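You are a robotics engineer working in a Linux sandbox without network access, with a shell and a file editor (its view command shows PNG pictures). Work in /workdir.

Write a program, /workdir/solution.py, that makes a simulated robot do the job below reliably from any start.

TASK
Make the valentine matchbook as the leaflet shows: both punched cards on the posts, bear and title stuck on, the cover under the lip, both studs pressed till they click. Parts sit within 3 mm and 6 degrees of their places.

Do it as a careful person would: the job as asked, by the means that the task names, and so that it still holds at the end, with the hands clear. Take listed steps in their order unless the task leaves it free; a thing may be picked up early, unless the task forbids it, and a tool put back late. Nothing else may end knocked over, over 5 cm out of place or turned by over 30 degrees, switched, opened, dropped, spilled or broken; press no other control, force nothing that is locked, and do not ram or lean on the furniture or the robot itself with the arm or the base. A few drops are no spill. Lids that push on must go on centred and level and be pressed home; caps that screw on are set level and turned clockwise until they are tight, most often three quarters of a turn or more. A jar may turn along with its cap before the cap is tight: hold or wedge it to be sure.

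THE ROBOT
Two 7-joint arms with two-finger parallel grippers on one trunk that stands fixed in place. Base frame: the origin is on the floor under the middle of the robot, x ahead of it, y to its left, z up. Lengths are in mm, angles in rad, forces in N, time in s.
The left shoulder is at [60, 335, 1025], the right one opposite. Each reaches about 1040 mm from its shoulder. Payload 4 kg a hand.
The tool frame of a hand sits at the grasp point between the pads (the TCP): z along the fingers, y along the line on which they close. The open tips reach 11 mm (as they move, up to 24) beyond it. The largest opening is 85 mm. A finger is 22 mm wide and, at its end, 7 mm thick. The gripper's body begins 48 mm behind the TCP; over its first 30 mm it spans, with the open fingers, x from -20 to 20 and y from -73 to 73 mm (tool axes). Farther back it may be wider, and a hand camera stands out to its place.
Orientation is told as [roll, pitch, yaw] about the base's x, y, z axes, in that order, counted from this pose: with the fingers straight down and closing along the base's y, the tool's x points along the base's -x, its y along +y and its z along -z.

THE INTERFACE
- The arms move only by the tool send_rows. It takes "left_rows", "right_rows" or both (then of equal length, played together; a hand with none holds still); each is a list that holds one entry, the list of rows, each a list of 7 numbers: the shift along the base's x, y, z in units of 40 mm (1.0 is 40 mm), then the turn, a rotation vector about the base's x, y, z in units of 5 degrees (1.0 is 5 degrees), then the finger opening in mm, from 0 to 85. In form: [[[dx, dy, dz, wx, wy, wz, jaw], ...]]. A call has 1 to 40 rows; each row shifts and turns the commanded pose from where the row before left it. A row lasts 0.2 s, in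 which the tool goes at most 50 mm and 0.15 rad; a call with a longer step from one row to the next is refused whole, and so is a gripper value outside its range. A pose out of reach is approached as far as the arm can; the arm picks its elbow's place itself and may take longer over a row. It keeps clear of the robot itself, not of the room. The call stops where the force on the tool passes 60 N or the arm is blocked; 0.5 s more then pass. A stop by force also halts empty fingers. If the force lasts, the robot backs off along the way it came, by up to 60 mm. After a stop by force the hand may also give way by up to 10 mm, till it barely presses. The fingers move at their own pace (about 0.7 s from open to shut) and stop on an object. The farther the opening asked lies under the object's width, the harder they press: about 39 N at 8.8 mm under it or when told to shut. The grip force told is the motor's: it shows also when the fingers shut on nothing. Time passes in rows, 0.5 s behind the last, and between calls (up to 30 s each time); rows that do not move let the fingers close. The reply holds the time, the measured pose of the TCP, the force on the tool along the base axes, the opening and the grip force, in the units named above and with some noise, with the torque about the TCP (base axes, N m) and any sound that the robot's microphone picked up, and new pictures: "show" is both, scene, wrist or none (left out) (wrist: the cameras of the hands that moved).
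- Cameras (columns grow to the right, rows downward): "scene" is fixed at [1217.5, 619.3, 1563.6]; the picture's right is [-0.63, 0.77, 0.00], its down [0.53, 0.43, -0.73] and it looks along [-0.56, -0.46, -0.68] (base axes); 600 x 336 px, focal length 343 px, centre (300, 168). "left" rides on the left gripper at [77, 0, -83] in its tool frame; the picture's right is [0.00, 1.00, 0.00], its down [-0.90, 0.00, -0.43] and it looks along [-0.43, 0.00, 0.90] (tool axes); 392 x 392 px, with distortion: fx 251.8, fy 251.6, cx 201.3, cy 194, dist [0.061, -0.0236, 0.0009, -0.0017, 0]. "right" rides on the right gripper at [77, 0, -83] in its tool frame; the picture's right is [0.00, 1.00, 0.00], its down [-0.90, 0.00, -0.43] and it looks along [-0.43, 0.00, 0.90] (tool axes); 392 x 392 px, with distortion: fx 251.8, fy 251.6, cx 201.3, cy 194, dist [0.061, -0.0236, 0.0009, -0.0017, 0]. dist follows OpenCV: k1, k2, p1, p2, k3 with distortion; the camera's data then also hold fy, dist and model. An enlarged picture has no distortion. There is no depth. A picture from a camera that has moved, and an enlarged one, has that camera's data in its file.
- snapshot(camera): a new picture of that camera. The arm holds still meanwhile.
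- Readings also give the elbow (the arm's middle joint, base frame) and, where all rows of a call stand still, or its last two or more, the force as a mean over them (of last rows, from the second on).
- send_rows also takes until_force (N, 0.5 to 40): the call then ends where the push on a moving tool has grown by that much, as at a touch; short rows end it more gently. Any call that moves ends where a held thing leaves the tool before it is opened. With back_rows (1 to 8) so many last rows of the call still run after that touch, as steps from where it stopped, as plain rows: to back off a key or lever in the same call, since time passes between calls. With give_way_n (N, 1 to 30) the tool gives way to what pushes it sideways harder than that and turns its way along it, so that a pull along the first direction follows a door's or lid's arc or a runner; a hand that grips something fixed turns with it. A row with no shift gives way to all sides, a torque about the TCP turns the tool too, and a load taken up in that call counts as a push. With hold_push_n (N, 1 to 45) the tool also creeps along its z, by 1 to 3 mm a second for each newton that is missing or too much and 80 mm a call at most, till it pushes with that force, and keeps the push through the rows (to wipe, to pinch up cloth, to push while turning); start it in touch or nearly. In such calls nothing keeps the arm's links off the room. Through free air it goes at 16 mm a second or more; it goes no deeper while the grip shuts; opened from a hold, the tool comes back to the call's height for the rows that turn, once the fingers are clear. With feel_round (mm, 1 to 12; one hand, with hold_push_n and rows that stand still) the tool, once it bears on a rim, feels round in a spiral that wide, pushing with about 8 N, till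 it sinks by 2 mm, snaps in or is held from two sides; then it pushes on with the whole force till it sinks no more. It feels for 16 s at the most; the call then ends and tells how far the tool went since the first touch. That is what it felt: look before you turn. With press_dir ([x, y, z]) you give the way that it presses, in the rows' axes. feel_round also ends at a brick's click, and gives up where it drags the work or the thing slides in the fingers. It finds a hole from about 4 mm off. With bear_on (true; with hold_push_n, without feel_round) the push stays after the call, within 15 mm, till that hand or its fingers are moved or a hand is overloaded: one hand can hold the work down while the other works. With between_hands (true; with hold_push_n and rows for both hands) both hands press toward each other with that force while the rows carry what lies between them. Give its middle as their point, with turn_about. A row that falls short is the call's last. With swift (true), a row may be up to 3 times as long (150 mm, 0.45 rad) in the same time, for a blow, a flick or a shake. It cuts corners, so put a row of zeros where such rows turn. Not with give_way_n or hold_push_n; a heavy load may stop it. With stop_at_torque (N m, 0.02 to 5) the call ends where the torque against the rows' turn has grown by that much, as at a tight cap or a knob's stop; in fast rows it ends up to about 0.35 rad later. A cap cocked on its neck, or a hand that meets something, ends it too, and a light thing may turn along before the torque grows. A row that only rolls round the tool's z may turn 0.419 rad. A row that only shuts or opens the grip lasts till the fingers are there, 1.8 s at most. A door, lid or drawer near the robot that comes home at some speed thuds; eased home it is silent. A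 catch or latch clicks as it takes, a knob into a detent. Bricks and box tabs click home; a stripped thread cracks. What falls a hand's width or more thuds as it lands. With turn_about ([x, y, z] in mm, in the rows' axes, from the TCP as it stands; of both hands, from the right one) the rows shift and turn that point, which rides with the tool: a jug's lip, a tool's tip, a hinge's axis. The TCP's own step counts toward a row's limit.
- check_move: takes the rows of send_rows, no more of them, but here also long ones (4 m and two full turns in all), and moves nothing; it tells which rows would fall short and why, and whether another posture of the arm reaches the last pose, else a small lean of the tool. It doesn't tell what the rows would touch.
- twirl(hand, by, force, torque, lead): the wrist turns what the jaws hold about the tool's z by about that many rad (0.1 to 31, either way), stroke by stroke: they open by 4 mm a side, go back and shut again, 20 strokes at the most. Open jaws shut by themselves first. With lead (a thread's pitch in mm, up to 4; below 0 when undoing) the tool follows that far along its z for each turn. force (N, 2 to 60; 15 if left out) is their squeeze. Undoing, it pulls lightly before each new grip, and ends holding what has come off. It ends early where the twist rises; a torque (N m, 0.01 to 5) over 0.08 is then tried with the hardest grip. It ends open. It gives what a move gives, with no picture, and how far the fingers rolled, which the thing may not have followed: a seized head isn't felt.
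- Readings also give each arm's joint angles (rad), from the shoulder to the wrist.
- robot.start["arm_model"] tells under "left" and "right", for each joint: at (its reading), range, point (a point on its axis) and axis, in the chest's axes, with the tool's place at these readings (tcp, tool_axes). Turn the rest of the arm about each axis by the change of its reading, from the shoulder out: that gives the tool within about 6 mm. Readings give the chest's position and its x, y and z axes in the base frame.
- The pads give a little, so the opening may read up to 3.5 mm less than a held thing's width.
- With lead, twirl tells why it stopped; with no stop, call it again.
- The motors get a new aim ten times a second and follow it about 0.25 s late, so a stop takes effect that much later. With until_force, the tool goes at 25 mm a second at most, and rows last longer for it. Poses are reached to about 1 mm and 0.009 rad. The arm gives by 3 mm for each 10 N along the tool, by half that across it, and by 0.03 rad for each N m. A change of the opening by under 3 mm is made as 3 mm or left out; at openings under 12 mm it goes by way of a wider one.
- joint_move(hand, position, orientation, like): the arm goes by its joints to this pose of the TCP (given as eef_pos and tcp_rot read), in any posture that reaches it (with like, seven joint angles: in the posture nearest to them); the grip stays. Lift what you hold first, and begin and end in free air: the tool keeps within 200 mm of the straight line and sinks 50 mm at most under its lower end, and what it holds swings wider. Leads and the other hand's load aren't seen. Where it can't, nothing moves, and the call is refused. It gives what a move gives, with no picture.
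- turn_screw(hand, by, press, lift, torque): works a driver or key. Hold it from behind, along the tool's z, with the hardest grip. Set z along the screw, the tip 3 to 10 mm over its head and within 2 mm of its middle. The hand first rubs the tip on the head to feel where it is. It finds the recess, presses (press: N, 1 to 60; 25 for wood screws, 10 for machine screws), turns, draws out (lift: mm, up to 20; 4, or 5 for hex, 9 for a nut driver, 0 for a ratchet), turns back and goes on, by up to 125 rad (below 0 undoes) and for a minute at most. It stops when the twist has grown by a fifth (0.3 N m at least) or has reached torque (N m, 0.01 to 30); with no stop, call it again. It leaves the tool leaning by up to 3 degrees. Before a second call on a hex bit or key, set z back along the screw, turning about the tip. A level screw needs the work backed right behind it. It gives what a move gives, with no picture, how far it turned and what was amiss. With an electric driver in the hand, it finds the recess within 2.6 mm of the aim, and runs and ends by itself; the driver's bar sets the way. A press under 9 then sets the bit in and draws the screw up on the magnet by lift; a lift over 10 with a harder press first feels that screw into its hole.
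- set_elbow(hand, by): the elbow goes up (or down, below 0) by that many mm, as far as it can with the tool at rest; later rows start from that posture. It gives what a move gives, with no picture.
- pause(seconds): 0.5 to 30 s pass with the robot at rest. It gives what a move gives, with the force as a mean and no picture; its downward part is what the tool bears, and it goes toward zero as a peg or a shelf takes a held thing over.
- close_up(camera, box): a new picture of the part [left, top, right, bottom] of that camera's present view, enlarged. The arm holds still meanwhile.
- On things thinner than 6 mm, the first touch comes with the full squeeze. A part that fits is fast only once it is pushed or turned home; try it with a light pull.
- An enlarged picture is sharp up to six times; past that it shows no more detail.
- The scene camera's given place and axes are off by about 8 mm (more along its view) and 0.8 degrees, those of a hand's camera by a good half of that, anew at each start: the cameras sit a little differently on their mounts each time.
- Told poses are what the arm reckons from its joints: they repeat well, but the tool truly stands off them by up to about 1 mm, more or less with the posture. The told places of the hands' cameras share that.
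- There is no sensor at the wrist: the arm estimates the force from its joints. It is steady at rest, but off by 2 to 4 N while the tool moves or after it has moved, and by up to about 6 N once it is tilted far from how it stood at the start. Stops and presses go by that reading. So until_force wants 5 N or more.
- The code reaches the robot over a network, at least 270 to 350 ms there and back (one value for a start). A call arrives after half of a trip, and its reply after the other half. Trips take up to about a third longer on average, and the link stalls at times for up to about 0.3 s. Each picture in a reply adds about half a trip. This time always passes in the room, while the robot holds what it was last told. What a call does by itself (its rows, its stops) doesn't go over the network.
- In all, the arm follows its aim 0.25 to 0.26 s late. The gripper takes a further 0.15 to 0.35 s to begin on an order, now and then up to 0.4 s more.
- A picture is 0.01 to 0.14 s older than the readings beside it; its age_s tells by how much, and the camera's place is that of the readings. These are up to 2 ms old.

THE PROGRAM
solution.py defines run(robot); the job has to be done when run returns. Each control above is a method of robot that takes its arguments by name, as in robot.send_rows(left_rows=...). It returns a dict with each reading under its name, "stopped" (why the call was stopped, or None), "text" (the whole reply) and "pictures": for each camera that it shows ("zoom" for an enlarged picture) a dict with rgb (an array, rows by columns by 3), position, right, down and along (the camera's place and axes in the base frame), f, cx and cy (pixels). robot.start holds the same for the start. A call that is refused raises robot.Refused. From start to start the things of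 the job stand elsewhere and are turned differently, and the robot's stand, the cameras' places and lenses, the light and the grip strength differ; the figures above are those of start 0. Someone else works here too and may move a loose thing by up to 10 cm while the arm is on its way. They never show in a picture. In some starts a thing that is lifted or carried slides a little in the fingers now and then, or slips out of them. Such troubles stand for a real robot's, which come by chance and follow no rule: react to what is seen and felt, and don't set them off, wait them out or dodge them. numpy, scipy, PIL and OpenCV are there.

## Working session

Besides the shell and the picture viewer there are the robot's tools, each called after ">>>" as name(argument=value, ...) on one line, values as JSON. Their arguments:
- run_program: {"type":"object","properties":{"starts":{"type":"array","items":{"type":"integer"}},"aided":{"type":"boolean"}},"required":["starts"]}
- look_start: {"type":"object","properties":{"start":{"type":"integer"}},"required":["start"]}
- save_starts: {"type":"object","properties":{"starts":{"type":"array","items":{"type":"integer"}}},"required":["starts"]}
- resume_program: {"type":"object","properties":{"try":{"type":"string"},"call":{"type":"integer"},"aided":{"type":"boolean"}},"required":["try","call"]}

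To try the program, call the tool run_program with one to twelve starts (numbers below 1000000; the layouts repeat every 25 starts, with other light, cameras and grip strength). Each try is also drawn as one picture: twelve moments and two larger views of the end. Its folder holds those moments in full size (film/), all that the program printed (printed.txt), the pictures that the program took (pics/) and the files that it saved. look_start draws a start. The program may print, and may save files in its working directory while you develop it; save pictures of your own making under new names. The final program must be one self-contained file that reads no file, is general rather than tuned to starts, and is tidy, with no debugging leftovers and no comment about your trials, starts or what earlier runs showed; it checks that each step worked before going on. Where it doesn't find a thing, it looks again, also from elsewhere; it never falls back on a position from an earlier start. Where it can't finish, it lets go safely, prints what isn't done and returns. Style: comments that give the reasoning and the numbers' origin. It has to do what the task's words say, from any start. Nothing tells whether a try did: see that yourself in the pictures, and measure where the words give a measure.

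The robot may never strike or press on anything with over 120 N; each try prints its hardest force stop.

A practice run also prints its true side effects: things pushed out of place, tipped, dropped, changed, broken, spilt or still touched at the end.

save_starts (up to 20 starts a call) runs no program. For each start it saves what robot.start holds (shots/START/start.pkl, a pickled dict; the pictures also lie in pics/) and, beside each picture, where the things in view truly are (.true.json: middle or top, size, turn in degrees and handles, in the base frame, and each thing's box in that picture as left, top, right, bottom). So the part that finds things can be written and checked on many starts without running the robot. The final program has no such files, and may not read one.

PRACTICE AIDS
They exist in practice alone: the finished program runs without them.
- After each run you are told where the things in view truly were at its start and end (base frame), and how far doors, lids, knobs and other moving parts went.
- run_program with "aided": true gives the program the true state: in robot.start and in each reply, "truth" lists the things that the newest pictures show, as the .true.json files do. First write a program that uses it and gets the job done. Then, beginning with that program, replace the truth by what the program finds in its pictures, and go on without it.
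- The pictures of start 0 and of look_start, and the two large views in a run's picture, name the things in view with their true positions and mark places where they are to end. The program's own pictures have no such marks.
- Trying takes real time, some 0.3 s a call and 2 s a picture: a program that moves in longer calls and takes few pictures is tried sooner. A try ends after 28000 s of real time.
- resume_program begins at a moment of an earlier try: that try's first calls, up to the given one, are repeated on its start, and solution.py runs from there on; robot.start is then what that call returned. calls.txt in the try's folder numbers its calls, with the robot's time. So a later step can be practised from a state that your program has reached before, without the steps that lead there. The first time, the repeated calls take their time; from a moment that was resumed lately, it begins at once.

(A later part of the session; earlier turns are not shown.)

```bash
cd /workdir; cat src/d_parts.py
```

```text
# ---------------------------------------------------------------- cards and stickers

PITCH = 4.5     # a card is threaded holes first: at this slope they reach the bottom with the finger tips


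class Book(Bench):
    """Keeping track of the book, which lies loose and creeps when it is touched, and of what lies about."""

    def __init__(self, robot):
        super().__init__(robot)
        self.closed = False
        self.parts = [Card("blue card", CARD, bed=(35, 185), place=(0, 2, 1.2)),
                      Card("pink card", CARD, bed=(35, -245), place=(0, 2, 2.4)),
                      Sticker("bear", BEAR, bed=(-60, 168), place=(0, -7.5, 4.8), hold=-8, pin=17,
                              route=[(-60, 118), (0, 118)]),
                      Sticker("title", TITLE, bed=(-60, -265), place=(0, -35, 9), hold=0, pin=3, route=[(-12, -265)])]

    def set_up(self):
        super().set_up()
        for part in self.parts:
            part.frame = self.board.moved(part.bed)

    def things(self, but=None):
        """Boxes for all that a part may lie on or a finger run into, in the board's frame."""
        body, top = (CLOSED, COVER_TOP) if self.closed else (WRAP, 0)
        half, post_top = (7, STUD_TOP) if self.closed else (3, POST_TOP)
        shapes = [self.book(body.corners + top * UP)]
        shapes += [self.book([(x - half, y - half, post_top), (x + half, y + half, post_top)]) for x, y in POSTS]
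        shapes += [part.frame(part.outline.corners) for part in self.parts if part is not but]
        return ROOM[:2] + FIXTURES + [bounds(self.board.local(points)) for points in shapes]

    def move_book(self, frame):
        self.book = Frame(vec(*frame.origin[:2], self.book.origin[2]), frame.level().axes)

    def fit_book(self, picture, outline=WRAP, height=0.0, reach=6.0):
        frame, agree = fit(picture, picture.red(), raised(self.book, height), outline, reach, vec(5, 5, 0.2, 0.05, 0.05, 3))
        log("book", raised(frame, -height).seen_from(self.board), agree.sum())
        if agree.sum() < 25:
            raise Failure("the wrap is no longer where it was")
        self.move_book(frame)

    def measure_book(self, arm):
        """From where the hand stands. The plinth is as bright as the shut book, so its red lip gives the start."""
        if self.closed:
            picture = arm.zoom(self.book(CLOSED.corners), margin=20)
            self.move_book(fit(picture, picture.redness(), raised(self.book, COVER_TOP), LIP, 4)[0])
            self.fit_book(picture, CLOSED, COVER_TOP, reach=2.5)
        else:
            self.fit_book(arm.zoom(self.book(WRAP.corners), margin=20))

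    def look_at_book(self):
        """Find the book within 10 cm of where it was, in a view that no hand hides."""
        arm = self.right
        self.make_way(arm)
        self.travel(arm, self.viewpoint(arm, self.book(0, 0 if self.closed else -30, 0), -90, 270, 25, -90, aside=25), jaw=85)
        picture = arm.snapshot()
        image, outline, height = (picture.redness(), LIP, COVER_TOP) if self.closed else (picture.red(), WRAP, 0)
        frame, score = search(picture, image, raised(self.book, height), (100, 100), outline, range(-21, 22, 3))
        log("book coarse", frame.seen_from(self.board), score)
        if score > 0.55:                    # else a fallen part spoils its shape, and its edges have to tell
            self.move_book(frame)
        self.measure_book(arm)
        truth(arm.robot, "wrap", cam="right")

    def see_socket(self, picture, x, reach=5):
        """The dark mouth of the post at x."""
        socket, score = search(picture, -picture.red(), self.book.moved((x, 43, POST_TOP)), (3, reach), SOCKET, [0], 0.1, 0.7)
        log("socket", self.book.local(socket.origin), score)
        if score < 0.55:
            raise Failure("a post's mouth is not to be seen")
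        return socket

    def find_posts(self, picture):
        """The wrap's edges give its frame; the posts, which matter most, refine it unless they are hidden."""
        self.fit_book(picture)
        with suppress(Failure):
            a, b = (self.book.local(self.see_socket(picture, x).origin) - (x, 43, POST_TOP) for x in (18, -18))
            if np.linalg.norm(a - b) < 1.5:
                self.book = self.book.moved((a + b) / 2)

    def hold_book(self):
        """The left hand bears on the book between the posts."""
        spot = self.book(0, 46, 0)
        hold = posed(CORNER, self.book.axes @ PRESSER, spot + 2.4 * UP)
        self.travel(self.left, raised(hold, 15), jaw=0, height=25)
        self.left.lower(hold, 8, 2)
        if not self.left.press(6, depth=16):
            raise Failure("the left hand does not get a hold on the book")

    def lift_left(self):
        """Take the left hand off the book without dragging it."""
        self.left.ease()
        self.left.shift(12 * UP, speed=3, rest=0)
        self.left.shift(self.book.axes @ vec(-20, 35, 25))


class Fetching(Book):
    """Finding a flat part and taking it, on its bed or wherever it has come to lie."""

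    def look_down(self, arm, point, distance):
        """With the camera straight above, a thing's place in the picture does not depend on its height."""
        toward = bearing(arm.shoulder - point)
        self.make_way(arm)
        self.travel(arm, self.viewpoint(arm, point, toward, distance, 25, toward, aside=25), jaw=85)

    def rests(self, part, frame):
        """The ways in which a part can rest here: as low as the ground allows, or tipped over a near edge."""
        frame = frame.level()
        points = self.board.local(frame(part.area))
        rise = heights(self.things(part), points) + part.outline.thickness - points[:, 2]
        plane = np.column_stack([np.ones(len(points)), part.area[:, :2]])
        solutions = [linprog([1, *weight], -plane, -rise, bounds=(None, None)).x
                     for weight in ((0, 0), (3, 0), (-3, 0), (0, 3), (0, -3))]
        for z, along_x, along_y in dict.fromkeys(tuple(solution.round(3)) for solution in solutions):
            yield frame.moved(z * UP, np.degrees(np.arctan([along_y, -along_x, 0])))

    def find_part(self, part):
        """Look over the board and the table round it, then closely at the likeliest spots."""
        arm, spots = part.face[0].arm if part.face else self.right, []      # the two cameras differ in colour
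        for y in (200, 60, -90, -240):
            around = self.board.moved((-10, y, -2))
            self.look_down(arm, around.origin, 280)
            picture = arm.snapshot(); keep("tile", picture)
            spots.append(part.hunt(picture, around, (130, 100), part.yaws, 2))
        log("spotted", part.name, *[v for f, s in spots for v in (self.board.local(f.origin)[:2].round(), s)])
        if part.face is None:               # its shape alone does not tell it from another part
            spots = [spot for spot in spots
                     if not any(near(spot[0].origin, other.frame.origin) for other in self.parts if other is not part)]
        for frame, _ in sorted(spots, key=lambda spot: -spot[1])[:3]:
            with self.guarded():
                self.look_down(arm, frame.origin, 170)
                picture = arm.zoom(frame(part.outline.corners), margin=25)
                frame = part.hunt(picture, frame, (16, 16), range(-15, 16, 3), 1)[0]
                frame, score = max((part.see(picture, rest) for rest in self.rests(part, frame)), key=lambda seen: seen[1])
                log("found", part.name, frame.seen_from(self.board), rotvec(frame.level().axes.T @ frame.axes), score); keep("found", picture, frame=frame)
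                truth(arm.robot, part.name.split()[0] + " p", "padded " + part.name, cam=arm.side)
                if score > 0.6:
                    part.frame, part.lost = frame, False
                    return
        raise Failure(f"the {part.name} is nowhere to be seen")

    def choose_grip(self, part, frame, grips, end):
        """The first grip (arm, point, axes, opening, depth) that has room at the part and can bring it to `end`."""
        boxes = grown(self.things(part), 1.5, 0)
        arms = [(self.right, -90)] + [(self.left, 90)] * isinstance(part, Card)
        for depth, spare, (y, lean), (arm, toward) in itertools.product((part.depth, part.least_depth), (12, 5), grips, arms):
            point, axes, opening = vec(0, y, 0), orient(-90, lean, toward), part.width + spare
            start, goal = (pinch(f(point), f.axes @ axes, part.width, depth) for f in (frame, end))
            if (all(self.free(arm, raised(start, up), jaw, boxes, 0.3) for up, jaw in ((0, part.width), (0, opening), (25, opening)))
                    and all(self.free(arm, raised(goal, up), opening) for up in (0, 25))):
                return arm, point, axes, opening, min(part.depth, depth + 1)        # where room is short, just touching
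        return None

    def pick(self, part, arm, point, axes, opening, depth):
        """Pinch a part by its edges and lift it. Gives its frame in the tool's."""
        def pose():
            return pinch(part.frame(point), part.frame.axes @ axes, part.width, depth)

        part.lost = True                    # until it is seen in its place
        self.make_way(arm)
        self.travel(arm, raised(pose(), 25), jaw=opening)
        picture = arm.zoom(part.frame(part.outline.corners), margin=12)
        frame, score = part.see(picture, part.frame)
        log("locate", part.name, frame.seen_from(self.board), score)
        if score < 0.55:
            raise Failure(f"the {part.name} is not where it was")
        part.frame, part.face = frame, part.face or (picture, frame)
        arm.lower(pose(), 8, 3, 0)
        arm.seize(part.width, part.width - 3, part.width - 6)      # gently, lest a card buckle
        log("gripped", arm.side, point, depth, arm.reading("grip_width"), arm.reading("grasp_force"), arm.tool.origin - pose().origin, arm.reading("ft_force"))
        held = part.frame.seen_from(arm.tool)
        arm.shift(10 * UP, speed=5)
        return held

    def plan_slide(self, part, end):
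        """A shift after which the part lies flat and can be pinched: off a slope, or part way over an edge."""
        boxes, start = self.things(part), part.frame
        level = self.board.local(start.origin)[2] - part.outline.thickness
        if start.axes[2, 2] < 0.99:         # it leans by over 8 degrees
            foot = Frame(start.origin + 28 * heading(bearing(start.axes[:, 2])), start.axes)
            return next(self.rests(part, foot)).origin - start.origin
        middle = np.array([min(10, part.half.min()) * heading(a) for a in range(0, 360, 45)])
        for angle, distance in itertools.product(sorted(range(-180, 180, 15), key=abs), range(8, 150, 4)):
            way = heading(self.book.yaw - 90 + angle)
            short, *path = [Frame(start.origin + step * way, start.axes) for step in np.r_[distance - 6, np.linspace(0, distance, 6)[1:]]]
            if (heights(boxes, self.board.local(path[-1](middle))).min() > level - 2
                    and all(heights(boxes, self.board.local(frame(part.area[::3]))).max() < level + 1 for frame in path)
                    and self.choose_grip(part, short, part.grips()[:9], end)):
                return distance * way
        raise Failure(f"no hand can take the {part.name} as it lies")

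    def slide(self, part, shift):
        """Drag a part by the finger tips, set behind its middle so that they stay over firm ground."""
        arm, jaw, way = self.right, max(2 * part.half.min() - 30, 0), shift / np.linalg.norm(shift)
        spot = vec(*-(way @ part.frame.axes)[:2] * np.maximum(part.half - 20, 0), 0)
        pose = posed(vec(-11, 0, tip(jaw)), self.board.axes @ orient(-90, 45, -90), part.frame(spot))
        on_book = np.all(np.abs(self.book.local(part.frame.origin) - (0, -32, 0)) < (35, 115, 6))
        part.lost = True
        self.make_way(arm)
        self.travel(arm, raised(pose, 25), jaw=jaw)
        if on_book:
            self.hold_book()
        arm.lower(pose, 10, 5)
        arm.press(3, step=1, depth=12)
        arm.shift(1.25 * shift + 5 * way, speed=5)      # it creeps under the fingers by a fifth of the way, and they give
        log("slid", self.board.local(part.frame.origin + shift), arm.reading("ft_force"))
        arm.shift(20 * UP, speed=4)
        if on_book:
            self.lift_left()
            self.look_at_book()

    @staticmethod
    def carry(arm, held, stops):
        arm.go(*[carrying(held, stop) for stop in stops])

    def return_to_bed(self, part, grip):
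        arm, held = grip[0], self.pick(part, *grip)
        part.frame = self.board.moved(part.bed)
        self.travel(arm, carrying(held, raised(part.frame, 12)), height=15)
        arm.lower(carrying(held, part.frame), 5, 0)
        arm.release(part.width + 12)
        arm.shift(25 * UP, speed=4)

    def take(self, part, end):
        """Get hold of a part so that it can be brought to `end`. Gives the arm and the part's frame in the tool's."""
        upright = [(y, lean) for lean in (0, 20, -20) for y in dict(part.grips())]
        for _ in range(4):
            if part.lost:
                self.find_part(part)
            if grip := self.choose_grip(part, part.frame, part.grips(), end):
                return grip[0], self.pick(part, *grip)
            if grip := self.choose_grip(part, part.frame, upright, self.board.moved(part.bed)):
                self.return_to_bed(part, grip)
            else:
                self.slide(part, self.plan_slide(part, end))
        raise Failure(f"the {part.name} cannot be brought to where a hand can take it")


class Placing(Fetching):
    """Putting the flat parts on the book."""

    def misplacement(self, part):
        """How far a part lies off its place, as a share of what is allowed."""
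        error = part.frame.seen_from(self.book.moved(part.place))
        log("misplaced", part.name, error)
        return max(np.linalg.norm(error.origin) / 3, np.linalg.norm(rotvec(error.axes)) / 6)

    def thread_card(self, part):
        def place(height, back=0.0):
            """The card with its holes' upper rims at this height over the posts' feet."""
            return self.book.moved((0, 43 - back, height), (-PITCH, 0, 0)).moved((0, -41, 0))

        def look():
            return arm.zoom(self.book([(x, y, 4) for x in (-35, 35) for y in (15, 82)]), margin=5)

        def card():
            return held.carried_by(arm.tool)

        arm, held = self.take(part, place(POST_TOP))
        for _ in range(6):
            # High up the card hides the wrap, and its edges show against the dark mat.
            self.travel(arm, carrying(held, place(45)), height=25)
            held = part.follow(arm.zoom(card()(CARD.corners)), card(), vec(1, 5, 2, 4, 2, 1), 5)[0].seen_from(arm.tool)
            # Just short of the posts, one picture holds both them and the holes.
            arm.lower(carrying(held, place(POST_TOP + 3, back=14)), 6, 0)
            picture = look()
            self.find_posts(picture)
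            held = part.follow(picture, card(), vec(2, 3, 0.05, 0.05, 0.5, 1))[0].seen_from(arm.tool)
            arm.lower(carrying(held, place(POST_TOP + 2)), 5, 3, 1.5, 0)
            log("above", self.book.local(card()(0, 41, 0)))
            arm.shift(-4.5 * UP, speed=1)
            holes = self.book.local(part.follow(look(), card(), vec(2, 0.1, 0.05, 5, 0.5, 1))[0](0, 41, 0))
            log("holes", holes)
            if holes[2] < POST_TOP - 0.7:
                break
            arm.shift(10 * UP, speed=3)
        else:
            raise Failure(f"the {part.name} does not go onto the posts")
        arm.release(part.width + 7)
        arm.shift(25 * UP, speed=8)
        picture = arm.zoom(self.book([(x, y, 0) for x in (-35, 35) for y in (-46, 82)]), margin=5)
        self.fit_book(picture)
        part.frame, score = part.follow(picture, self.book.moved(part.place), vec(2, 3, 1, 5, 1, 2))
        if score < 0.3 or self.misplacement(part) > 1:
            raise Failure(f"the {part.name} lies off its place")
        part.frame, part.lost = self.book.moved(part.place), False

    def stick(self, part):
        """The right hand brings a sticker. Its glue clings to fingers, so the left pins it down before they open."""
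        def place():
            return self.book.moved(part.place)

        def see(guess):
            frame, score = part.see(arm.zoom(place()(part.outline.corners), margin=20), guess)
            if score < 0.6:
                raise Failure(f"the {part.name} is not over its place")
            return frame

        def pin(x, y, z):
            return posed(CORNER, self.book.axes @ PRESSER, place()(x, part.pin + y, z))

        arm, gap = self.right, 1.6          # the finger tips reach 1.2 mm under the sticker
        self.look_at_book()
        if part.lost:
            self.find_part(part)
        if self.misplacement(part) < 0.6:   # it has fallen just right
            self.rest(arm)
            self.travel(self.left, pin(0, 0, 15), jaw=0, height=25)
            self.left.lower(pin(0, 0, 0), 8, 2)
            self.left.press(4, step=1)
        else:
            held = self.take(part, place())[1]
            from_bed = np.linalg.norm(self.board.local(part.frame.origin) - part.bed) < 15
            stops = [self.board.moved((x, y, 0)) for x, y in part.route] * int(from_bed) + [place()]
            level = place().origin[2] + 10
            self.carry(arm, held, [raised(frame, level - frame.origin[2]) for frame in [part.frame] + stops])
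            self.measure_book(arm)
            self.travel(self.left, pin(-20, 40, 30), jaw=0)
            held = see(held.carried_by(arm.tool)).seen_from(arm.tool)
            arm.lower(carrying(held, place()), 8, 4, gap)
            log("lowered", place().local(held.carried_by(arm.tool).origin), arm.reading("ft_force"))
            self.left.lower(pin(0, 0, gap), 12, 2)
            self.left.press(4, step=1)
            log("pinned", place().local(self.left.tool(CORNER)), self.left.reading("ft_force"), arm.reading("ft_force"))
            arm.release(part.width + 10)
            arm.shift(self.book.axes @ vec(0, -15, 25), speed=5)
        self.left.press(3, step=1)
        log("pressed", place().local(self.left.tool(CORNER)), self.left.reading("ft_force"))
        self.lift_left()
        self.look_at_book()
        part.frame, part.lost = see(place()), False
        if self.misplacement(part) > 1:     # pulling it off again would spoil the book
            print(f"not done: the {part.name} has stuck a little off its place")
```

```bash
cd /workdir; cat src/f_studs.py; cat dev/e1.py dev/dbg.py dev/e3.py dev/drop.py
```

```text
# ---------------------------------------------------------------- studs

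# A stud's frame lies in the middle of its head, z pointing away from the pin. Rims: radius and height.
HEAD = np.array([radius * heading(a) + z * UP for radius, z in ((7, -5), (7, 2), (5.4, 5)) for a in range(0, 360, 15)])
PIN = 11.0                                  # from the head's middle to the pin's point
ROUND = np.array([heading(a)[:2] for a in range(0, 360, 15)]).T
HOLDER = Outline(box(-7, 7, -7, 7), 8.5, holes=[(0, 0, 1.75)], spacing=1)
PINCHED = Outline([np.clip(7 * heading(a)[:2], (-7, -6.2), (7, 6.2)) for a in range(0, 360, 10)], 7.0)
OVERHEAD = 36                               # at this lean the camera looks straight down on a stud in the fingers


def red_blobs(redness, pixel):
    """Patches of a stud's size, as (row, column) pairs. The higher levels part it from the lip or the title."""
    for level in (0.15, 0.23, 0.31):
        count, labels, stats, _ = cv2.connectedComponentsWithStats((redness > level).astype(np.uint8))
        for k in range(1, count):
            if stats[k, 4] * pixel ** 2 > 60 and stats[k, 2:4].max() * pixel < 24:
                yield np.argwhere(labels == k)


def silhouette(picture, point, reach):
    """How far the head within reach of a point extends in 24 directions, in pixels."""
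    pixel = picture.pixel_size(point)
    blobs = [blob[:, ::-1] + 0.5 for blob in red_blobs(picture.redness(), pixel)]
    distances = [np.linalg.norm(blob.mean(0) - picture.pixels(point)) * pixel for blob in blobs]
    if min(distances, default=reach) >= reach:
        raise Failure("no stud is to be seen where one should be")
    nearest = next(blob for blob, distance in zip(blobs, distances) if distance < min(distances) + 4)
    return (nearest @ ROUND).max(0) + 0.3


def fit_stud(views, guess, freedom):
    """Fit the head to (picture, silhouette) pairs. Gives its frame and the mean misfit in mm."""
    def moved(c):
        return Frame(guess.origin + c[:3], turn(c[3:]) @ guess.axes)

    def errors(c):
        return np.concatenate([((p.pixels(moved(c)(HEAD)) @ ROUND).max(0) - extent) * p.pixel_size(guess.origin)
                               for p, extent in views])

    change = np.zeros(6)
    for weigh in (lambda r: r / 3, tamed):
        change = least_squares(lambda c: np.r_[weigh(errors(c) / 0.3), c / freedom], change, method="lm").x
    return moved(change), np.abs(errors(change)).mean()


def brassiness(picture, stud):
    """0.2 or more where the stud's pin shows, about 0 on the table."""
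    green, blue = (picture.sample(picture.rgb[..., k], stud(np.outer(np.linspace(6, 10, 9), -UP))) for k in (1, 2))
    return np.median(np.nan_to_num((green - blue) / (green + blue + 20)))


def pin_at(held, axes, point):
    """The pose near these axes in which the held stud stands upright with its point there."""
    return posed(held(0, 0, -PIN), turn(np.degrees(np.cross(axes @ held.axes[:, 2], UP))) @ axes, point)


class Studs(Folds):
    """The studs lie about, standing or toppled. They are first stood in the holders, out of the hands' way."""

    def __init__(self, robot):
        super().__init__(robot)
        self.parked = {}                    # holder's place -> frame of the stud in it
        self.strays = []                    # points at which other studs were seen
        self.fastened = []                  # x of the posts that have their stud

    def obstacles(self, but):
        """What stands on the board, as boxes; a stud at `but` is left out."""
        boxes = grown(self.things()[2:], 2, 0.5)
        for point in self.strays + [stud.origin for stud in self.parked.values()]:
            x, y, z = self.board.local(point)
            if not near(point, but):
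                boxes.append((x - 8, x + 8, y - 8, y + 8, z + 9, 0))
        return boxes

    def survey(self):
        """Look over the board and the table round it for red things of a stud's size."""
        found = []
        for y in (-190, 70):
            picture = self.overview(y)
            plane = self.board.moved((-15, y, -2))
            redness = flatten(picture, picture.redness(), plane, 150, 230, 1.0)
            found += [(np.percentile(redness[tuple(blob.T)], 75), plane(*blob.mean(0) - (150, 230), 0))
                      for blob in red_blobs(redness, 1.0)]
        points = [point for strength, point in sorted(found, key=lambda entry: -entry[0]) if strength > 0.24]
        self.parked = {spot: stud for spot, stud in self.parked.items() if any(near(stud.origin, p) for p in points)}
        self.strays = []
        for point in points:
            x, y, _ = self.book.local(point)
            on_lip = self.closed and abs(x) < 45 and 20 < y < 65
            if not on_lip and not any(near(point, p) for p in self.strays + [s.origin for s in self.parked.values()]):
                self.strays.append(point)
        log("strays", *[self.board.local(p) for p in self.strays])

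    def overview(self, y):
        self.make_way(self.right)
        self.travel(self.right, self.viewpoint(self.right, self.board(0, y, 0), -20, 360, 10, 180, aside=25), jaw=85)
        return self.right.snapshot()

    def inspect(self, point):
        """How a stud lies, from a view from above and one from the side."""
        arm, views = self.right, []
        self.make_way(arm)
        toward = bearing(arm.shoulder - point)
        for yaw in (toward, toward + 90):
            self.travel(arm, self.viewpoint(arm, point, yaw, 160, 30, toward, aside=25), jaw=85)
            picture = arm.zoom(point, 30)
            views.append((picture, silhouette(picture, point, 20)))
        rated = []
        for tilt, rest in [((0, 0, 0), PIN), ((180, 0, 0), 5)] + [(90 * heading(a), 7) for a in range(0, 360, 60)]:
            stud, error = fit_stud(views, Frame(point, turn(tilt)), vec(20, 20, 20, 0.01, 0.01, 30))
            # The outline hardly tells up from down. The pin does, and is hidden only under a standing stud.
            pin = 0.08 if rest == PIN else np.clip(max(brassiness(p, stud) for p, _ in views), 0, 0.2)
            rated.append((error - pin, error, rest, stud))
        log("rated", np.array([r[0] for r in rated]))
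        _, error, rest, stud = min(rated, key=lambda entry: entry[0])
        if error > 0.6:
            raise Failure("the red thing is not a stud")
        # Two views give the height to 2 mm only; the surface that it rests on gives it better.
        ground = self.board.local(stud.origin)[2] - rest
        off = min((level - ground for level in (TABLE, MAT, 0, COVER_TOP * self.closed)), key=abs)
        stud = fit_stud(views[:1], raised(stud, off if abs(off) < 4 else 0), vec(5, 5, 0.01, 0.01, 0.01, 5))[0]
        log("stud", self.board.local(stud.origin), stud.axes[:, 2], "error", error, "ground", ground)
        return stud

    @staticmethod
    def stud_grip(stud, axes):
        """A standing stud is held down to its head's underside, any other with the tips 1.5 mm off the ground."""
        upness = stud.axes[2, 2]
        return pinch(stud.origin, axes, 14, 4.5 if upness > 0.7 else 3.5 if upness < -0.7 else 5.5)

    def stud_moves(self, stud, holder):
        """Free moves (arm, axes at the stud, pose and stud's frame at the end): into a holder, else to lie on the mat.

        The hand turns a stud by a quarter turn at most, as it goes from leaning 60 degrees one way to 30 the other.
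        """
        def fits(pose):
            return all(self.free(arm, raised(pose, up), opening, boxes, 0.5) for up, opening in ((0, 14), (0, 24), (25, 24)))

        boxes, upness, head = self.obstacles(stud.origin), stud.axes[2, 2], bearing(stud.axes[:, 2])
        around = [self.board.yaw - 90 + a for a in sorted(range(-180, 180, 15), key=abs)]
        if upness > 0.7:
            grips = [(yaw, lean, 0) for lean in (OVERHEAD, 15, 50) for yaw in around]
        elif upness < -0.7:
            grips = [] if holder else [(yaw, lean, dip) for lean, dip in ((60, 90), (20, 0)) for yaw in around]
        elif holder:
            grips = [(head, 60, 90)]
        else:
            grips = [(head + flip, lean, 0) for lean in (0, 20, -20, 40, -35, 60) for flip in (0, 180)]
        ends = [holder(0, 0, 8)] if holder else [self.board(-72, y, MAT + 7) for y in (-70, -10, 50)]
        for arm, (yaw, lean, dip) in itertools.product(self.hands(), grips):
            grip = self.stud_grip(stud, orient(yaw, lean, yaw))
            held = stud.seen_from(grip)
            for end, end_yaw in itertools.product(ends, around) if fits(grip) else ():
                pose = posed(held.origin, orient(end_yaw, lean - dip, end_yaw), end)
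                lowest = self.board.local(pose(hand_balls(24)[:, :3]))[:, 2].min()
                pose = raised(pose, max(0, MAT + 1.5 - lowest))
                if fits(pose):
                    yield arm, grip.axes, pose, Frame(end, pose.axes @ held.axes)

    def plan_stud(self, stud, holder):
        """A move into the holder, else one after which there is such a move, else any into the open."""
        by_the_mat = (move for move in self.stud_moves(stud, None) if any(self.stud_moves(move[3], holder)))
        for move in itertools.chain(self.stud_moves(stud, holder), by_the_mat, self.stud_moves(stud, None)):
            log("plan", move[0].side, move[0].lean_and_yaw(move[1]), move[0].lean_and_yaw(move[2].axes), self.board.local(move[3].origin))
            return move
        raise Failure("no hand can take the stud as it lies")

    @staticmethod
    def see_stud(picture, guess, spread, reach=8.0):
        """Correct a stud's place sideways, and a lying one's bearing. A poor outline leaves the guess as it is."""
        freedom = vec(spread, spread, 0.01, 0.01, 0.01, 5 if abs(guess.axes[2, 2]) < 0.7 else 0.01)
        stud, error = fit_stud([(picture, silhouette(picture, guess.origin, reach))], guess, freedom)
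        log("see stud", stud.origin - guess.origin, rotvec(stud.axes @ guess.axes.T), error)
        return stud if error < 0.7 else guess

    def pick_stud(self, arm, stud, axes):
        """Gives the stud's frame in the tool's."""
        self.travel(arm, raised(self.stud_grip(stud, axes), 22), jaw=24, height=30)
        stud = self.see_stud(arm.zoom(stud.origin, 22), stud, 5)
        arm.lower(self.stud_grip(stud, axes), 8, 3, 0)
        held = stud.seen_from(arm.tool)
        held.origin[1] = 0                  # the fingers bring it to the middle
        arm.seize(14, 0)
        arm.shift(20 * UP, speed=6)
        return held

    def peer(self, arm, held, axes, hole):
        """Hold the stud short of a hole so that one picture shows both. Gives it and the stud's frame in the tool's."""
        pose = pin_at(held, axes, hole - 24 * heading(bearing(axes[:, 0])) + 5 * UP)
        self.travel(arm, raised(pose, 8), height=30)
        arm.lower(pose, 4, 0)
        stud = held.carried_by(arm.tool)
        picture = arm.zoom([hole, stud.origin], 13)
        if axes[2, 0] > 0:                  # only from above does its rim show between the fingers
            rim = Frame(stud(0, 0, 2), turn(arm.tool.yaw * UP))
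            # In the fingers' shadow it is darker than all around it, as well as redder.
            red, green = picture.red(), picture.rgb[..., 1]
            seen, agree = fit(picture, np.minimum(red - 1.6 * green, 0) - 0.7 * green, rim, PINCHED, 3,
                              vec(2, 0.4, 0.01, 0.01, 0.01, 0.01))
            log("held stud", seen.seen_from(rim).origin, agree.mean()); keep("peer", picture, rim=rim)
            held = Frame(stud.origin + seen.origin - rim.origin, stud.axes).seen_from(arm.tool)
        truth(arm.robot, "press stud", cam=arm.side)
        return picture, held

    def park(self, arm, held, axes, holder):
        def depth():
            return -holder.local(held.carried_by(arm.tool)(0, 0, -PIN))[2]

        picture, held = self.peer(arm, held, axes, holder.origin)
        holder, agree = fit(picture, picture.red(), holder, HOLDER, 3.5, vec(4, 4, 1.5, 0.01, 0.01, 3))
        log("holder", holder.seen_from(self.board), agree.mean())
        arm.lower(pin_at(held, axes, holder.origin), 4, 2.5, 1.5)
        arm.press(4, step=2.5, depth=10)
        log("in holder", depth(), arm.reading("ft_force"))
        if depth() < 2:
            arm.feel_round()
            log("felt round", depth(), arm.reading("ft_force"))
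        arm.ease()
        arm.release(24)
        arm.shift(22 * UP, speed=6)
        stud = Frame(holder(0, 0, HOLDER_FLOOR - HOLDER_TOP + PIN))
        truth(arm.robot, "press stud", cam=arm.side)
        return self.see_stud(arm.zoom(stud.origin, 22), stud, 3, reach=4)

    def stand_up(self, point):
        """Bring the stud near this point into a free holder."""
        others = [self.board.local(other)[:2] for other in self.strays if not near(other, point)]
        spot = max((spot for spot in HOLDERS if spot not in self.parked),
                   key=lambda spot: min([60] + [np.linalg.norm(other - spot) for other in others]))
        holder = self.board.moved((*spot, HOLDER_TOP))
        for _ in range(4):
            stud = self.inspect(point)
            self.strays = [other for other in self.strays if not near(other, stud.origin)]
            arm, axes, pose, end = self.plan_stud(stud, holder)
            self.make_way(arm)
            held = self.pick_stud(arm, stud, axes)
            if end.axes[2, 2] > 0.7:
                self.parked[spot] = self.park(arm, held, pose.axes, holder)
            else:
                self.travel(arm, raised(pose, 15), height=30)
                arm.lower(pose, 5, 0)
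                arm.release(20)
                arm.send([], rest=5)        # let it come to rest between the fingers
                arm.shift(22 * UP, speed=6)
            if spot in self.parked:
                return
            point = end.origin
        raise Failure("the stud does not stay as it is put")

    def gather_studs(self, count):
        """See to it that so many studs stand in the holders."""
        for _ in range(6):
            self.survey()
            if len(self.parked) >= count:
                return
            for point in list(self.strays):
                if len(self.parked) < count:
                    with self.guarded():
                        self.stand_up(point)
        raise Failure("the studs cannot be found or stood up")

    def fasten(self, x):
        """Press a stud from a holder into the post at x."""
        def point():
            return socket.local(held.carried_by(arm.tool)(0, 0, -PIN))

        if not self.parked:
            self.gather_studs(1)
        arm, axes = self.right, self.book.axes @ orient(-90, OVERHEAD, -90)
        held = self.pick_stud(arm, self.parked.pop(min(self.parked)), axes)
        for _ in range(4):
            picture, held = self.peer(arm, held, axes, self.book(x, 43, LIP_TOP))
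            socket = self.see_socket(picture, x)
            lip = np.nanmedian(picture.sample(picture.redness(), plane_grid(self.book.moved((x, 37, LIP_TOP)), 4, 2, 1)))
            log("lip check", lip)
            if lip < 0.0:
                raise Failure("the red lip does not lie over the post and the cover")
            snaps = self.shared["snaps"]
            arm.lower(pin_at(held, axes, socket.origin), 5, 3.5, 2.5)
            log("over socket", point())
            arm.press(5, depth=16)
            log("entered", point(), arm.reading("ft_force"))
            if point()[2] < -0.5:
                arm.press(22)
                log("pressed", point(), arm.reading("ft_force"))
            arm.ease()
            if self.shared["snaps"] > snaps:
                self.fastened.append(x)
                arm.release(24)
                arm.shift(22 * UP, speed=6)
                return
            arm.shift(10 * UP, speed=3)
        raise Failure("the stud does not click into its post")
def job(robot):
    if 'STATE' in globals():
        st=state(); j=restore(robot,Matchbook,st)
        if st['name']=='trouble':
            j.resume=NAMES.index(short(j.now))
            if not j.left.busy: j.look_at_book()
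        else: j.resume=NAMES.index(st['name'])+1
    else:
        j=Matchbook(robot); _T[0]=j.shared
    if 'prepare' in globals(): prepare(j)
    j.make()


def _fmt(v):
    if isinstance(v, Frame): return f"<{np.round(v.origin,2).tolist()} y{v.yaw:.2f} t{np.degrees(np.arccos(min(1,abs(v.axes[2,2])))):.1f}>"
    if isinstance(v, np.ndarray): return str(np.round(v,2).tolist())
    if isinstance(v, (float,np.floating)): return f"{v:.2f}"
    return str(v)
_T=[None,None]
def log(*a):
    t=_T[0]['reply']['time_s'] if _T[0] else ''
    with open('log.txt','a') as f: f.write(f"{t} "+' '.join(_fmt(v) for v in a)+'\n')
def truth(robot,*names,r=None,cam='scene'):
    r=r or robot.snapshot(camera=cam); out=[]
    for t in r.get('truth',[]):
        if any(n in t['name'] for n in names):
            nm=t['name'].replace('matchbook ','').replace('padded ','').replace('punched ','')
            out.append(f"{nm}:{t['now']}" if 'now' in t else f"{nm}:{[int(v) for v in t['centre']]} y{t['yaw']} t{t['tilt']}")
    log('   TRUE',' | '.join(sorted(out)))
import json as _json
def _enc(v):
    if isinstance(v,Frame): return {'F':[v.origin.tolist(),v.axes.tolist()]}
    if isinstance(v,np.ndarray): return {'A':v.tolist()}
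    return v
def _dec(v):
    if isinstance(v,dict) and 'F' in v: return Frame(v['F'][0],np.array(v['F'][1]))
    if isinstance(v,dict) and 'A' in v: return np.array(v['A'])
    return v
def _pack(v):
    if isinstance(v,Frame): return ('#F',v.origin,v.axes)
    if isinstance(v,Arm): return ('#A',v.side)
    if isinstance(v,Picture): return ('#P',{k:_pack(x) for k,x in vars(v).items() if k!='rgb'})
    if isinstance(v,dict): return {k:_pack(x) for k,x in v.items()}
    if isinstance(v,(list,tuple)): return type(v)(_pack(x) for x in v)
    return v
def _unpack(v,j):
    if isinstance(v,tuple) and v and isinstance(v[0],str) and v[0][:1]=='#':
        if v[0]=='#F': return Frame(v[1],v[2])
        if v[0]=='#A': return getattr(j,v[1])
        p=Picture.__new__(Picture); p.__dict__.update(_unpack(v[1],j)); p.rgb=p.data['rgb'].astype(np.float32); return p
    if isinstance(v,dict): return {k:_unpack(x,j) for k,x in v.items()}
    if isinstance(v,(list,tuple)): return type(v)(_unpack(x,j) for x in v)
    return v
def checkpoint(j,name):
    import pickle,zlib
    t=j.shared['reply']['time_s']; name=short(name)
    st={'name':name,'time':t,'job':_pack({k:v for k,v in vars(j).items() if k not in('shared','left','right','parts')}),
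        'parts':[_pack({k:getattr(p,k) for k in('frame','face','lost')}) for p in j.parts],
        **{a.side:_pack({k:v for k,v in vars(a).items() if k not in('robot','shared','lens','home')}) for a in(j.left,j.right)},
        'start':{k:_T[1][k] for k in('arm_model','chest position')},'lens':{a.side:{k:v for k,v in a.lens.items() if k!='rgb'} for a in(j.left,j.right)}}
    open(f's{t:06.1f}_{name}.st','wb').write(zlib.compress(pickle.dumps(st)))
    if name!='trouble': log('CHECKPOINT',name)
    if name=='bear': truth(j.left.robot,'punched','bear',cam='right')
    if name=='title': truth(j.left.robot,'title','press stud',cam='right'); hinges(j.left.robot,'end'); log('DONE')
def state():
    import pickle,zlib,base64
    return pickle.loads(zlib.decompress(base64.b64decode(STATE)))
def restore(robot,cls,st):
    if not robot.start.get('pictures'): robot.start['pictures']={}
    for s in('left','right'): robot.start['pictures'][s]=dict(st['lens'][s],rgb=np.zeros((392,392,3),np.uint8))
    robot.start.update(st.get('start',{})); j=cls(robot); _T[0]=j.shared
    j.__dict__.update(_unpack(st['job'],j))
    for a in(j.left,j.right): a.__dict__.update(_unpack(st[a.side],j))
    for p,d in zip(j.parts,st['parts']): p.__dict__.update(_unpack(d,j))
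    return j
def hinges(robot,tag=''):
    r=robot.snapshot(camera='scene'); T={t['name']:t for t in r.get('truth',[])}
    for c in('left','right'):
        if not all('matchbook wrap '+n in T for n in('spine','front cover','foot fold','lip')):
            T.update({t['name']:t for t in robot.snapshot(camera=c).get('truth',[])})
    g=lambda n:T.get('matchbook wrap '+n,{}).get('now'); w=T.get('matchbook wrap',{})
    log(f"   HINGE {tag} spine {g('spine')} cover {g('front cover')} foot {g('foot fold')} lip {g('lip')} | {w.get('centre')} y{w.get('yaw')} t{w.get('tilt')}")
def log_reply(arm,reply):
    extra=[l for l in reply['text'].split('\n') if l and not l.startswith(('time_s','left_','right_','chest','left joints allow','right joints allow'))]
    q=np.degrees(arm.reading('joint angles')); lim=np.array([175,126,175,145,175,117,175])
    if (np.abs(q)>lim-8).any() or q[3]<12: extra.append('NEAR LIMIT')
    if extra: log('   REPLY',arm.side,' / '.join(extra)[:330],'q',np.degrees(arm.reading('joint angles')).round(),'tool',arm.tool.origin)

NAMES=['setup','parked','blue','pink','bear','folded','stud1','stud2','title']
def short(name):
    return next((n for n,k in zip(NAMES,['finding','standing','blue','pink','bear','folding','first stud','second stud','title']) if k in name),name)
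def where():
    import traceback,sys
    return '>'.join(f'{f.name}:{f.lineno}' for f in traceback.extract_tb(sys.exc_info()[2]))[-200:]
def run(robot):
    _T[1]=robot.start
    try: job(robot)
    except Exception as e: log('CRASH',where(),repr(e)); print('CRASH')
_K=[0]
def keep(tag,picture,**kw):
    import pickle; _K[0]+=1; t=_T[0]['reply']['time_s']
    pickle.dump((picture.data,picture.arm.mount,picture.arm.bias,picture.arm.skew,{k:_enc(v) for k,v in kw.items()}),open(f'k{t:06.1f}_{tag}.pkl','wb'))
VERBOSE=False
import random
DROPS={}; NOW=[None]
_go=Arm.go
def _g(arm,*poses,speed=35.0,jaw=None):
    name=NOW[0]
    if arm.source is not None and DROPS.get(name) and speed==35:
        f=DROPS[name].pop(0); arm.aim=arm.tool; rows=[r for p in poses for r in arm.rows_to(p,20)]
        d=np.cumsum([np.hypot(r[0],r[1]) for r in rows]); n=int(np.searchsorted(d,d[-1]*f))+1
        arm.jaw=min(85,arm.jaw+25); rows=rows[:n]; rows[-1][6]=arm.jaw
        try: arm.send(rows,rest=3)
        except Slip: pass
        arm.source=None; arm.aim=arm.tool
        raise Slip(f'forced drop {name} {f:.2f}')
    _go(arm,*poses,speed=speed,jaw=jaw)
Arm.go=_g
def job(robot):
    j=Matchbook(robot); _T[0]=j.shared
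    rnd=random.Random(int(abs(robot.start['right_eef_pos'][0])*100))
    for name,*step in j.steps():
        if name=='stud1': break
        j.now=NOW[0]=name
        DROPS.update({name:{'blue':[rnd.uniform(.4,1)],'pink':[rnd.uniform(.5,.8),rnd.uniform(.5,1)],'bear':[rnd.uniform(.05,.6),rnd.uniform(.3,.8),rnd.uniform(.5,1)]}.get(name)})
        j.persist(*step,tries=len(DROPS[name] or [])+2)
        checkpoint(j,name)
    truth(robot,'punched','bear',cam='right')
    j.rest(j.left); j.rest(j.right); log('DONE')
import random
DROPS={}; NOW=[None]
_go=Arm.go
def _g(arm,*poses,speed=35.0,jaw=None):
    name=NOW[0]
    if arm.source is not None and DROPS.get(name) and speed==35:
        f=DROPS[name].pop(0); arm.aim=arm.tool; rows=[r for p in poses for r in arm.rows_to(p,20)]
        d=np.cumsum([np.hypot(r[0],r[1]) for r in rows]); n=int(np.searchsorted(d,d[-1]*f))+1
        arm.jaw=min(85,arm.jaw+25); rows=rows[:n]; rows[-1][6]=arm.jaw
        try: arm.send(rows,rest=3)
        except Slip: pass
        arm.source=None; arm.aim=arm.tool
        raise Slip(f'forced drop {name} {f:.2f}')
    _go(arm,*poses,speed=speed,jaw=jaw)
Arm.go=_g
```

```bash
cd /workdir; cat dev/bench.py dev/t_stud.py; ls dev; ls runs | tail -12; cat dev/lg.sh dev/sm.sh
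```

```text
exec(open('/workdir/dev/off.py').read())
import pickle,zlib
def job_from(f):
    st=pickle.loads(zlib.decompress(open(f,'rb').read()))
    r={'pictures':{'left':{},'right':{}}}
    for s in('left','right'): r.update({s+'_eef_pos':np.zeros(3),s+'_tcp_rot':np.zeros(3)})
    return restore(types.SimpleNamespace(start=r),Matchbook,st)
def cases(pattern):
    "run dir, time, part name, true centre, yaw, tile files, found files"
    for d in sorted(glob.glob('/workdir/runs/'+pattern)):
        L=open(d+'/log.txt').read().split('\n'); tiles=sorted(glob.glob(d+'/k*_tile.pkl')); T=[float(f.split('/k')[-1].split('_')[0]) for f in tiles]
        for i,l in enumerate(L):
            m=re.match(r'([\d.]+) spotted (blue card|pink card|bear|title)',l)
            if not m: continue
            t=float(m.group(1)); k=T.index(t)
            tr=next((x for x in (re.search(m.group(2)+r' ?(?:sticker)?:(\[.*?\]) y(\S+) t(\d+)',q) for q in L[i:i+14]) if x),None)
            if not tr: continue
            sts=[f for f in sorted(glob.glob(d+'/s*.st')) if float(f.split('/s')[-1].split('_')[0])<=t]
            fo=[f for f in sorted(glob.glob(d+'/k*_found.pkl')) if t<float(f.split('/k')[-1].split('_')[0])<t+18]
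            yield d,t,m.group(2),np.array(eval(tr.group(1)),float),float(tr.group(2)),tiles[k-3:k+1],fo,sts[-1]
def zoom_at(d,t,j,side='right'):
    Z=[float(c.split()[1]) for c in open(d+'/calls.txt') if 'close_up' in c]
    F=sorted(glob.glob(d+'/pics/*_zoom.png'),key=lambda f:int(f.split('/')[-1].split('_')[0])); a=getattr(j,side)
    return load(F[sum(z<=t for z in Z)],a.mount,a.bias,a.skew)
exec(open('/workdir/dev/bench.py').read())
def inspections(pattern):
    for d in sorted(glob.glob('/workdir/runs/'+pattern)):
        sts=sorted(glob.glob(d+'/s*setup.st'))
        if not sts: continue
        j=job_from(sts[0]); L=open(d+'/log.txt').read().split('\n')
        Z=[float(c.split()[1]) for c in open(d+'/calls.txt') if 'close_up' in c]
        F=sorted(glob.glob(d+'/pics/*_zoom.png'),key=lambda f:int(f.split('/')[-1].split('_')[0]))
        for i,l in enumerate(L):
            m=re.match(r'([\d.]+) stud (\[.*?\]) (\[.*?\])',l)
            if m:
                k=sum(z<=float(m.group(1)) for z in Z); a=j.right
                yield d[-10:],float(m.group(1)),j,j.board(np.array(eval(m.group(2)))),np.array(eval(m.group(3))),[load(f,a.mount,a.bias,a.skew) for f in F[k-1:k+1]]
base.py
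bench.py
build.sh
dbg.py
drop.py
e1.py
e2.py
e3.py
ed.py
final.py
hh.py
last.sh
lay.py
leaf34.png
lg.sh
mont.py
off.py
sm.sh
stitch.py
t_hunt.py
t_stud.py
util.py
046_start14
046_start15
046_start16
046_start7
047_start26
047_start27
047_start29
047_start33
047_start34
047_start35
047_start36
047_start43
#!/bin/bash
# lg.sh run start [from-checkpoint] [exclude-regex]
sed -n "/${3:-CHECKPOINT setup}/,\$p" /workdir/runs/$1_start$2/log.txt | grep -v -E "^[0-9.]+ rest |rated|NEAR|unwound${4:+|$4}" | python3 -c "
import sys
for l in sys.stdin:
    l=l.rstrip()
    print(l[:12]+' CRASH '+l[-260:] if 'CRASH' in l else l[:190])"
#!/bin/bash
# sm.sh run [extra-regex]: troubles and outcome of each start
for d in /workdir/runs/$1_start*; do echo "== $(basename $d)"; grep -A1 -E 'TROUBLE' $d/log.txt | grep -v '^--' | cut -c1-260; grep -E "CRASH" $d/log.txt | python3 -c "
import sys
for l in sys.stdin: print('CRASH',l.strip()[-230:])"; [ -n "$2" ] && grep -E "$2" $d/log.txt | cut -c1-200; grep -E 'DONE' $d/log.txt; done; true
```

```bash
cd /workdir; grep -h -E "^[0-9.]+ stud " runs/04[4-7]_*/log.txt | cut -c1-110 | head -70; dev/lg.sh 047 26 | head -40
```

```text
112.2 stud [-64.63, -49.84, -0.0] [-0.0, -0.0, 1.0] error 0.20 ground -12.17
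160.3 stud [-81.96, 54.92, -0.0] [-0.0, -0.0, 1.0] error 0.16 ground -11.62
112.5 stud [-69.63, 45.27, -0.0] [-0.0, -0.0, 1.0] error 0.19 ground -11.97
160.5 stud [107.56, -205.73, -8.0] [-0.0, 0.0, 1.0] error 0.25 ground -19.94
128.7 stud [-75.25, 62.47, -0.0] [-0.0, -0.0, 1.0] error 0.24 ground -11.50
174.7 stud [23.24, -164.71, -0.0] [-0.0, 0.0, 1.0] error 0.26 ground -11.77
111.5 stud [-113.67, -45.34, -8.0] [-0.0, -0.0, 1.0] error 0.25 ground -20.03
160.3 stud [-27.38, -167.24, -0.0] [-0.0, -0.0, 1.0] error 0.26 ground -11.90
115.9 stud [-80.28, -98.84, -0.0] [-0.0, 0.0, 1.0] error 0.23 ground -11.76
180.5 stud [-128.52, 182.79, -12.0] [0.18, 0.98, -0.0] error 0.26 ground -19.40
224.1 stud [-73.38, -70.21, -4.0] [0.01, -1.0, 0.0] error 0.27 ground -11.09
110.1 stud [-52.18, 82.19, -0.0] [-0.0, -0.0, 1.0] error 0.25 ground -11.63
157.9 stud [81.88, -25.22, -0.0] [-0.0, -0.0, 1.0] error 0.28 ground -11.72
120.5 stud [84.25, -115.7, -0.0] [-0.0, -0.0, 1.0] error 0.37 ground -11.67
174.1 stud [-128.79, -237.26, -8.0] [-0.0, 0.0, 1.0] error 0.53 ground -22.07
777.1 stud [-70.4, -182.61, 0.0] [-0.0, 0.0, 1.0] error 0.42 ground -13.05
928.0 stud [-74.88, -182.15, -4.0] [-1.0, -0.06, 0.0] error 0.42 ground -9.88
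948.9 stud [-74.8, -182.22, -4.0] [-1.0, -0.06, 0.0] error 0.43 ground -9.65
970.4 stud [-74.83, -182.4, -4.0] [-1.0, -0.06, 0.0] error 0.41 ground -10.03
992.1 stud [-74.82, -182.02, -4.0] [-1.0, -0.06, 0.0] error 0.43 ground -10.29
1012.9 stud [-74.84, -182.18, -4.0] [-1.0, -0.05, 0.0] error 0.42 ground -9.90
1033.7 stud [-74.9, -182.17, -4.0] [-1.0, -0.06, 0.0] error 0.42 ground -9.69
1059.6 stud [-74.79, -182.31, -4.0] [-1.0, -0.07, 0.0] error 0.41 ground -10.05
1081.1 stud [-74.83, -182.25, -4.0] [-1.0, -0.07, 0.0] error 0.42 ground -9.77
1102.0 stud [-74.35, -182.4, 0.0] [-0.0, 0.0, 1.0] error 0.51 ground -13.44
1369.9 stud [-74.66, -161.14, 7.0] [-0.99, -0.1, 0.0] error 0.46 ground -1.58
1643.2 stud [-74.65, -139.2, -4.0] [0.03, -1.0, 0.0] error 0.29 ground -11.59
114.5 stud [-102.88, -104.22, -0.0] [-0.0, 0.0, 1.0] error 0.20 ground -11.46
160.8 stud [83.17, -63.49, -0.0] [-0.0, -0.0, 1.0] error 0.25 ground -11.57
126.1 stud [109.94, 93.24, -14.0] [0.0, 0.0, -1.0] error 0.18 ground -19.28
162.8 stud [-71.94, -69.67, -6.0] [0.0, 0.0, -1.0] error 0.16 ground -11.34
198.2 stud [-72.17, -68.97, -4.0] [-0.02, -1.0, 0.0] error 0.28 ground -11.16
246.3 stud [87.7, -245.68, -0.0] [-0.0, 0.0, 1.0] error 0.25 ground -11.60
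109.4 stud [-113.75, 82.69, -8.0] [-0.0, -0.0, 1.0] error 0.24 ground -19.48
156.1 stud [-115.09, -231.15, -8.0] [-0.0, 0.0, 1.0] error 0.28 ground -19.39
112.4 stud [-97.51, 83.71, -0.0] [-0.0, -0.0, 1.0] error 0.24 ground -11.04
156.2 stud [-27.73, 128.93, -0.0] [-0.0, -0.0, 1.0] error 0.27 ground -11.53
110.5 stud [-81.0, 14.57, -0.0] [-0.0, -0.0, 1.0] error 0.22 ground -12.01
156.9 stud [79.19, -59.59, -0.0] [-0.0, 0.0, 1.0] error 0.27 ground -12.19
247.6 stud [-86.23, -254.27, -6.0] [0.0, -0.0, -1.0] error 0.45 ground -11.91
282.1 stud [-71.19, -70.47, -6.0] [0.0, -0.0, -1.0] error 0.22 ground -11.13
318.1 stud [-72.21, -69.16, -4.0] [0.03, -1.0, 0.0] error 0.26 ground -12.35
123.2 stud [-104.71, -181.86, -0.0] [-0.0, -0.0, 1.0] error 0.23 ground -11.65
183.7 stud [-77.82, -8.96, -4.0] [0.97, -0.25, 0.0] error 0.27 ground -10.80
217.5 stud [-71.8, -68.62, -4.0] [-0.01, -1.0, 0.0] error 0.29 ground -11.76
94.1 CHECKPOINT setup
100.4 strays [-50.55, 82.03, -2.0] [84.38, -24.59, -2.0]
110.1 stud [-52.18, 82.19, -0.0] [-0.0, -0.0, 1.0] error 0.25 ground -11.63
110.1 plan right [31.21, 17.95, -60.09] [36.0, -0.06, -90.09] [-75.0, -160.0, 5.5]
115.7 see stud [-0.24, 0.55, -0.0] [-0.0, -0.0, -0.0] 0.25
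130.6 held stud [0.1, -0.3, -0.0] 0.50
130.6    TRUE red press stud:[566, -215, 780] y-67.0 t1 | red press stud:[722, -56, 766] y81.0 t0
130.6 holder <[-74.99, -158.8, -3.38] y0.06 t0.0> 1.00
143.2 in holder 3.53 [-3.6, -1.9, 7.6]
148.8    TRUE red press stud:[565, -190, 770] y-66.0 t0 | red press stud:[722, -56, 766] y81.0 t0
148.8 see stud [0.01, -0.21, -0.0] [-0.0, 0.0, 0.0] 0.18
157.9 stud [81.88, -25.22, -0.0] [-0.0, -0.0, 1.0] error 0.28 ground -11.72
157.9 plan right [36.0, -0.06, -90.09] [36.0, -0.06, -90.09] [-75.0, -205.0, 5.5]
161.9 see stud [0.2, 0.61, -0.0] [-0.0, 0.0, 0.0] 0.24
176.5 held stud [-0.39, -0.31, -0.0] 0.44
176.5    TRUE red press stud:[565, -190, 770] y-66.0 t0 | red press stud:[565, -261, 779] y81.0 t1
176.5 holder <[-74.64, -203.84, -2.95] y0.10 t0.0> 1.00
187.0 in holder 3.85 [-5.7, -1.2, 5.7]
192.4    TRUE red press stud:[565, -190, 770] y-66.0 t0 | red press stud:[565, -235, 770] y81.0 t0
192.4 see stud [0.04, 0.07, -0.0] [-0.0, 0.0, 0.0] 0.22
200.0 strays
200.0 CHECKPOINT parked
213.4 card <[-0.14, 0.03, -0.73] y-0.05 t0.3> [-0.03, -0.33, -0.05] 1.00
213.4 locate blue card <[34.86, 185.04, 1.47] y-2.05 t0.3> 0.95
220.9 gripped left [0.0, -10.0, 0.0] 3.80 58.10 18.70 [0.37, -0.37, 0.14] [-0.8, -0.1, 2.3]
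225.0 card <[0.49, -0.23, -0.27] y-0.06 t0.8> [0.06, -0.79, -0.06] 0.81
229.2 book <[0.08, -0.13, -0.79] y-0.05 t0.0> 61
229.2 socket [17.6, 43.7, 6.6] 0.76
229.2 socket [-17.8, 43.6, 6.6] 0.90
229.2 card <[0.02, 0.23, 0.05] y-0.01 t0.1> [0.03, -0.05, -0.01] 0.57
235.1 above [-0.1, 42.72, 7.93]
237.1 card <[-0.14, 0.07, 0.0] y-0.05 t0.6> [0.57, -0.05, -0.05] 0.53
237.1 holes [-0.2, 42.73, 3.74]
241.7 book <[-0.09, 0.26, -0.48] y-0.05 t0.0> 113
241.7 card <[0.14, -0.33, -0.8] y0.30 t0.3> [0.24, 0.09, 0.3] 0.93
241.7 misplaced blue card <[0.14, -0.33, -0.8] y0.30 t0.3>
241.7 CHECKPOINT blue
254.4 card <[0.45, -0.25, -0.49] y0.00 t0.2> [-0.21, 0.11, 0.0] 1.00
254.4 locate pink card <[35.46, -244.24, 1.71] y2.00 t0.2> 0.95
261.8 gripped right [0.0, -10.0, 0.0] 3.80 58.10 18.90 [0.44, 0.33, 0.71] [-2.2, -0.8, 1.8]
```

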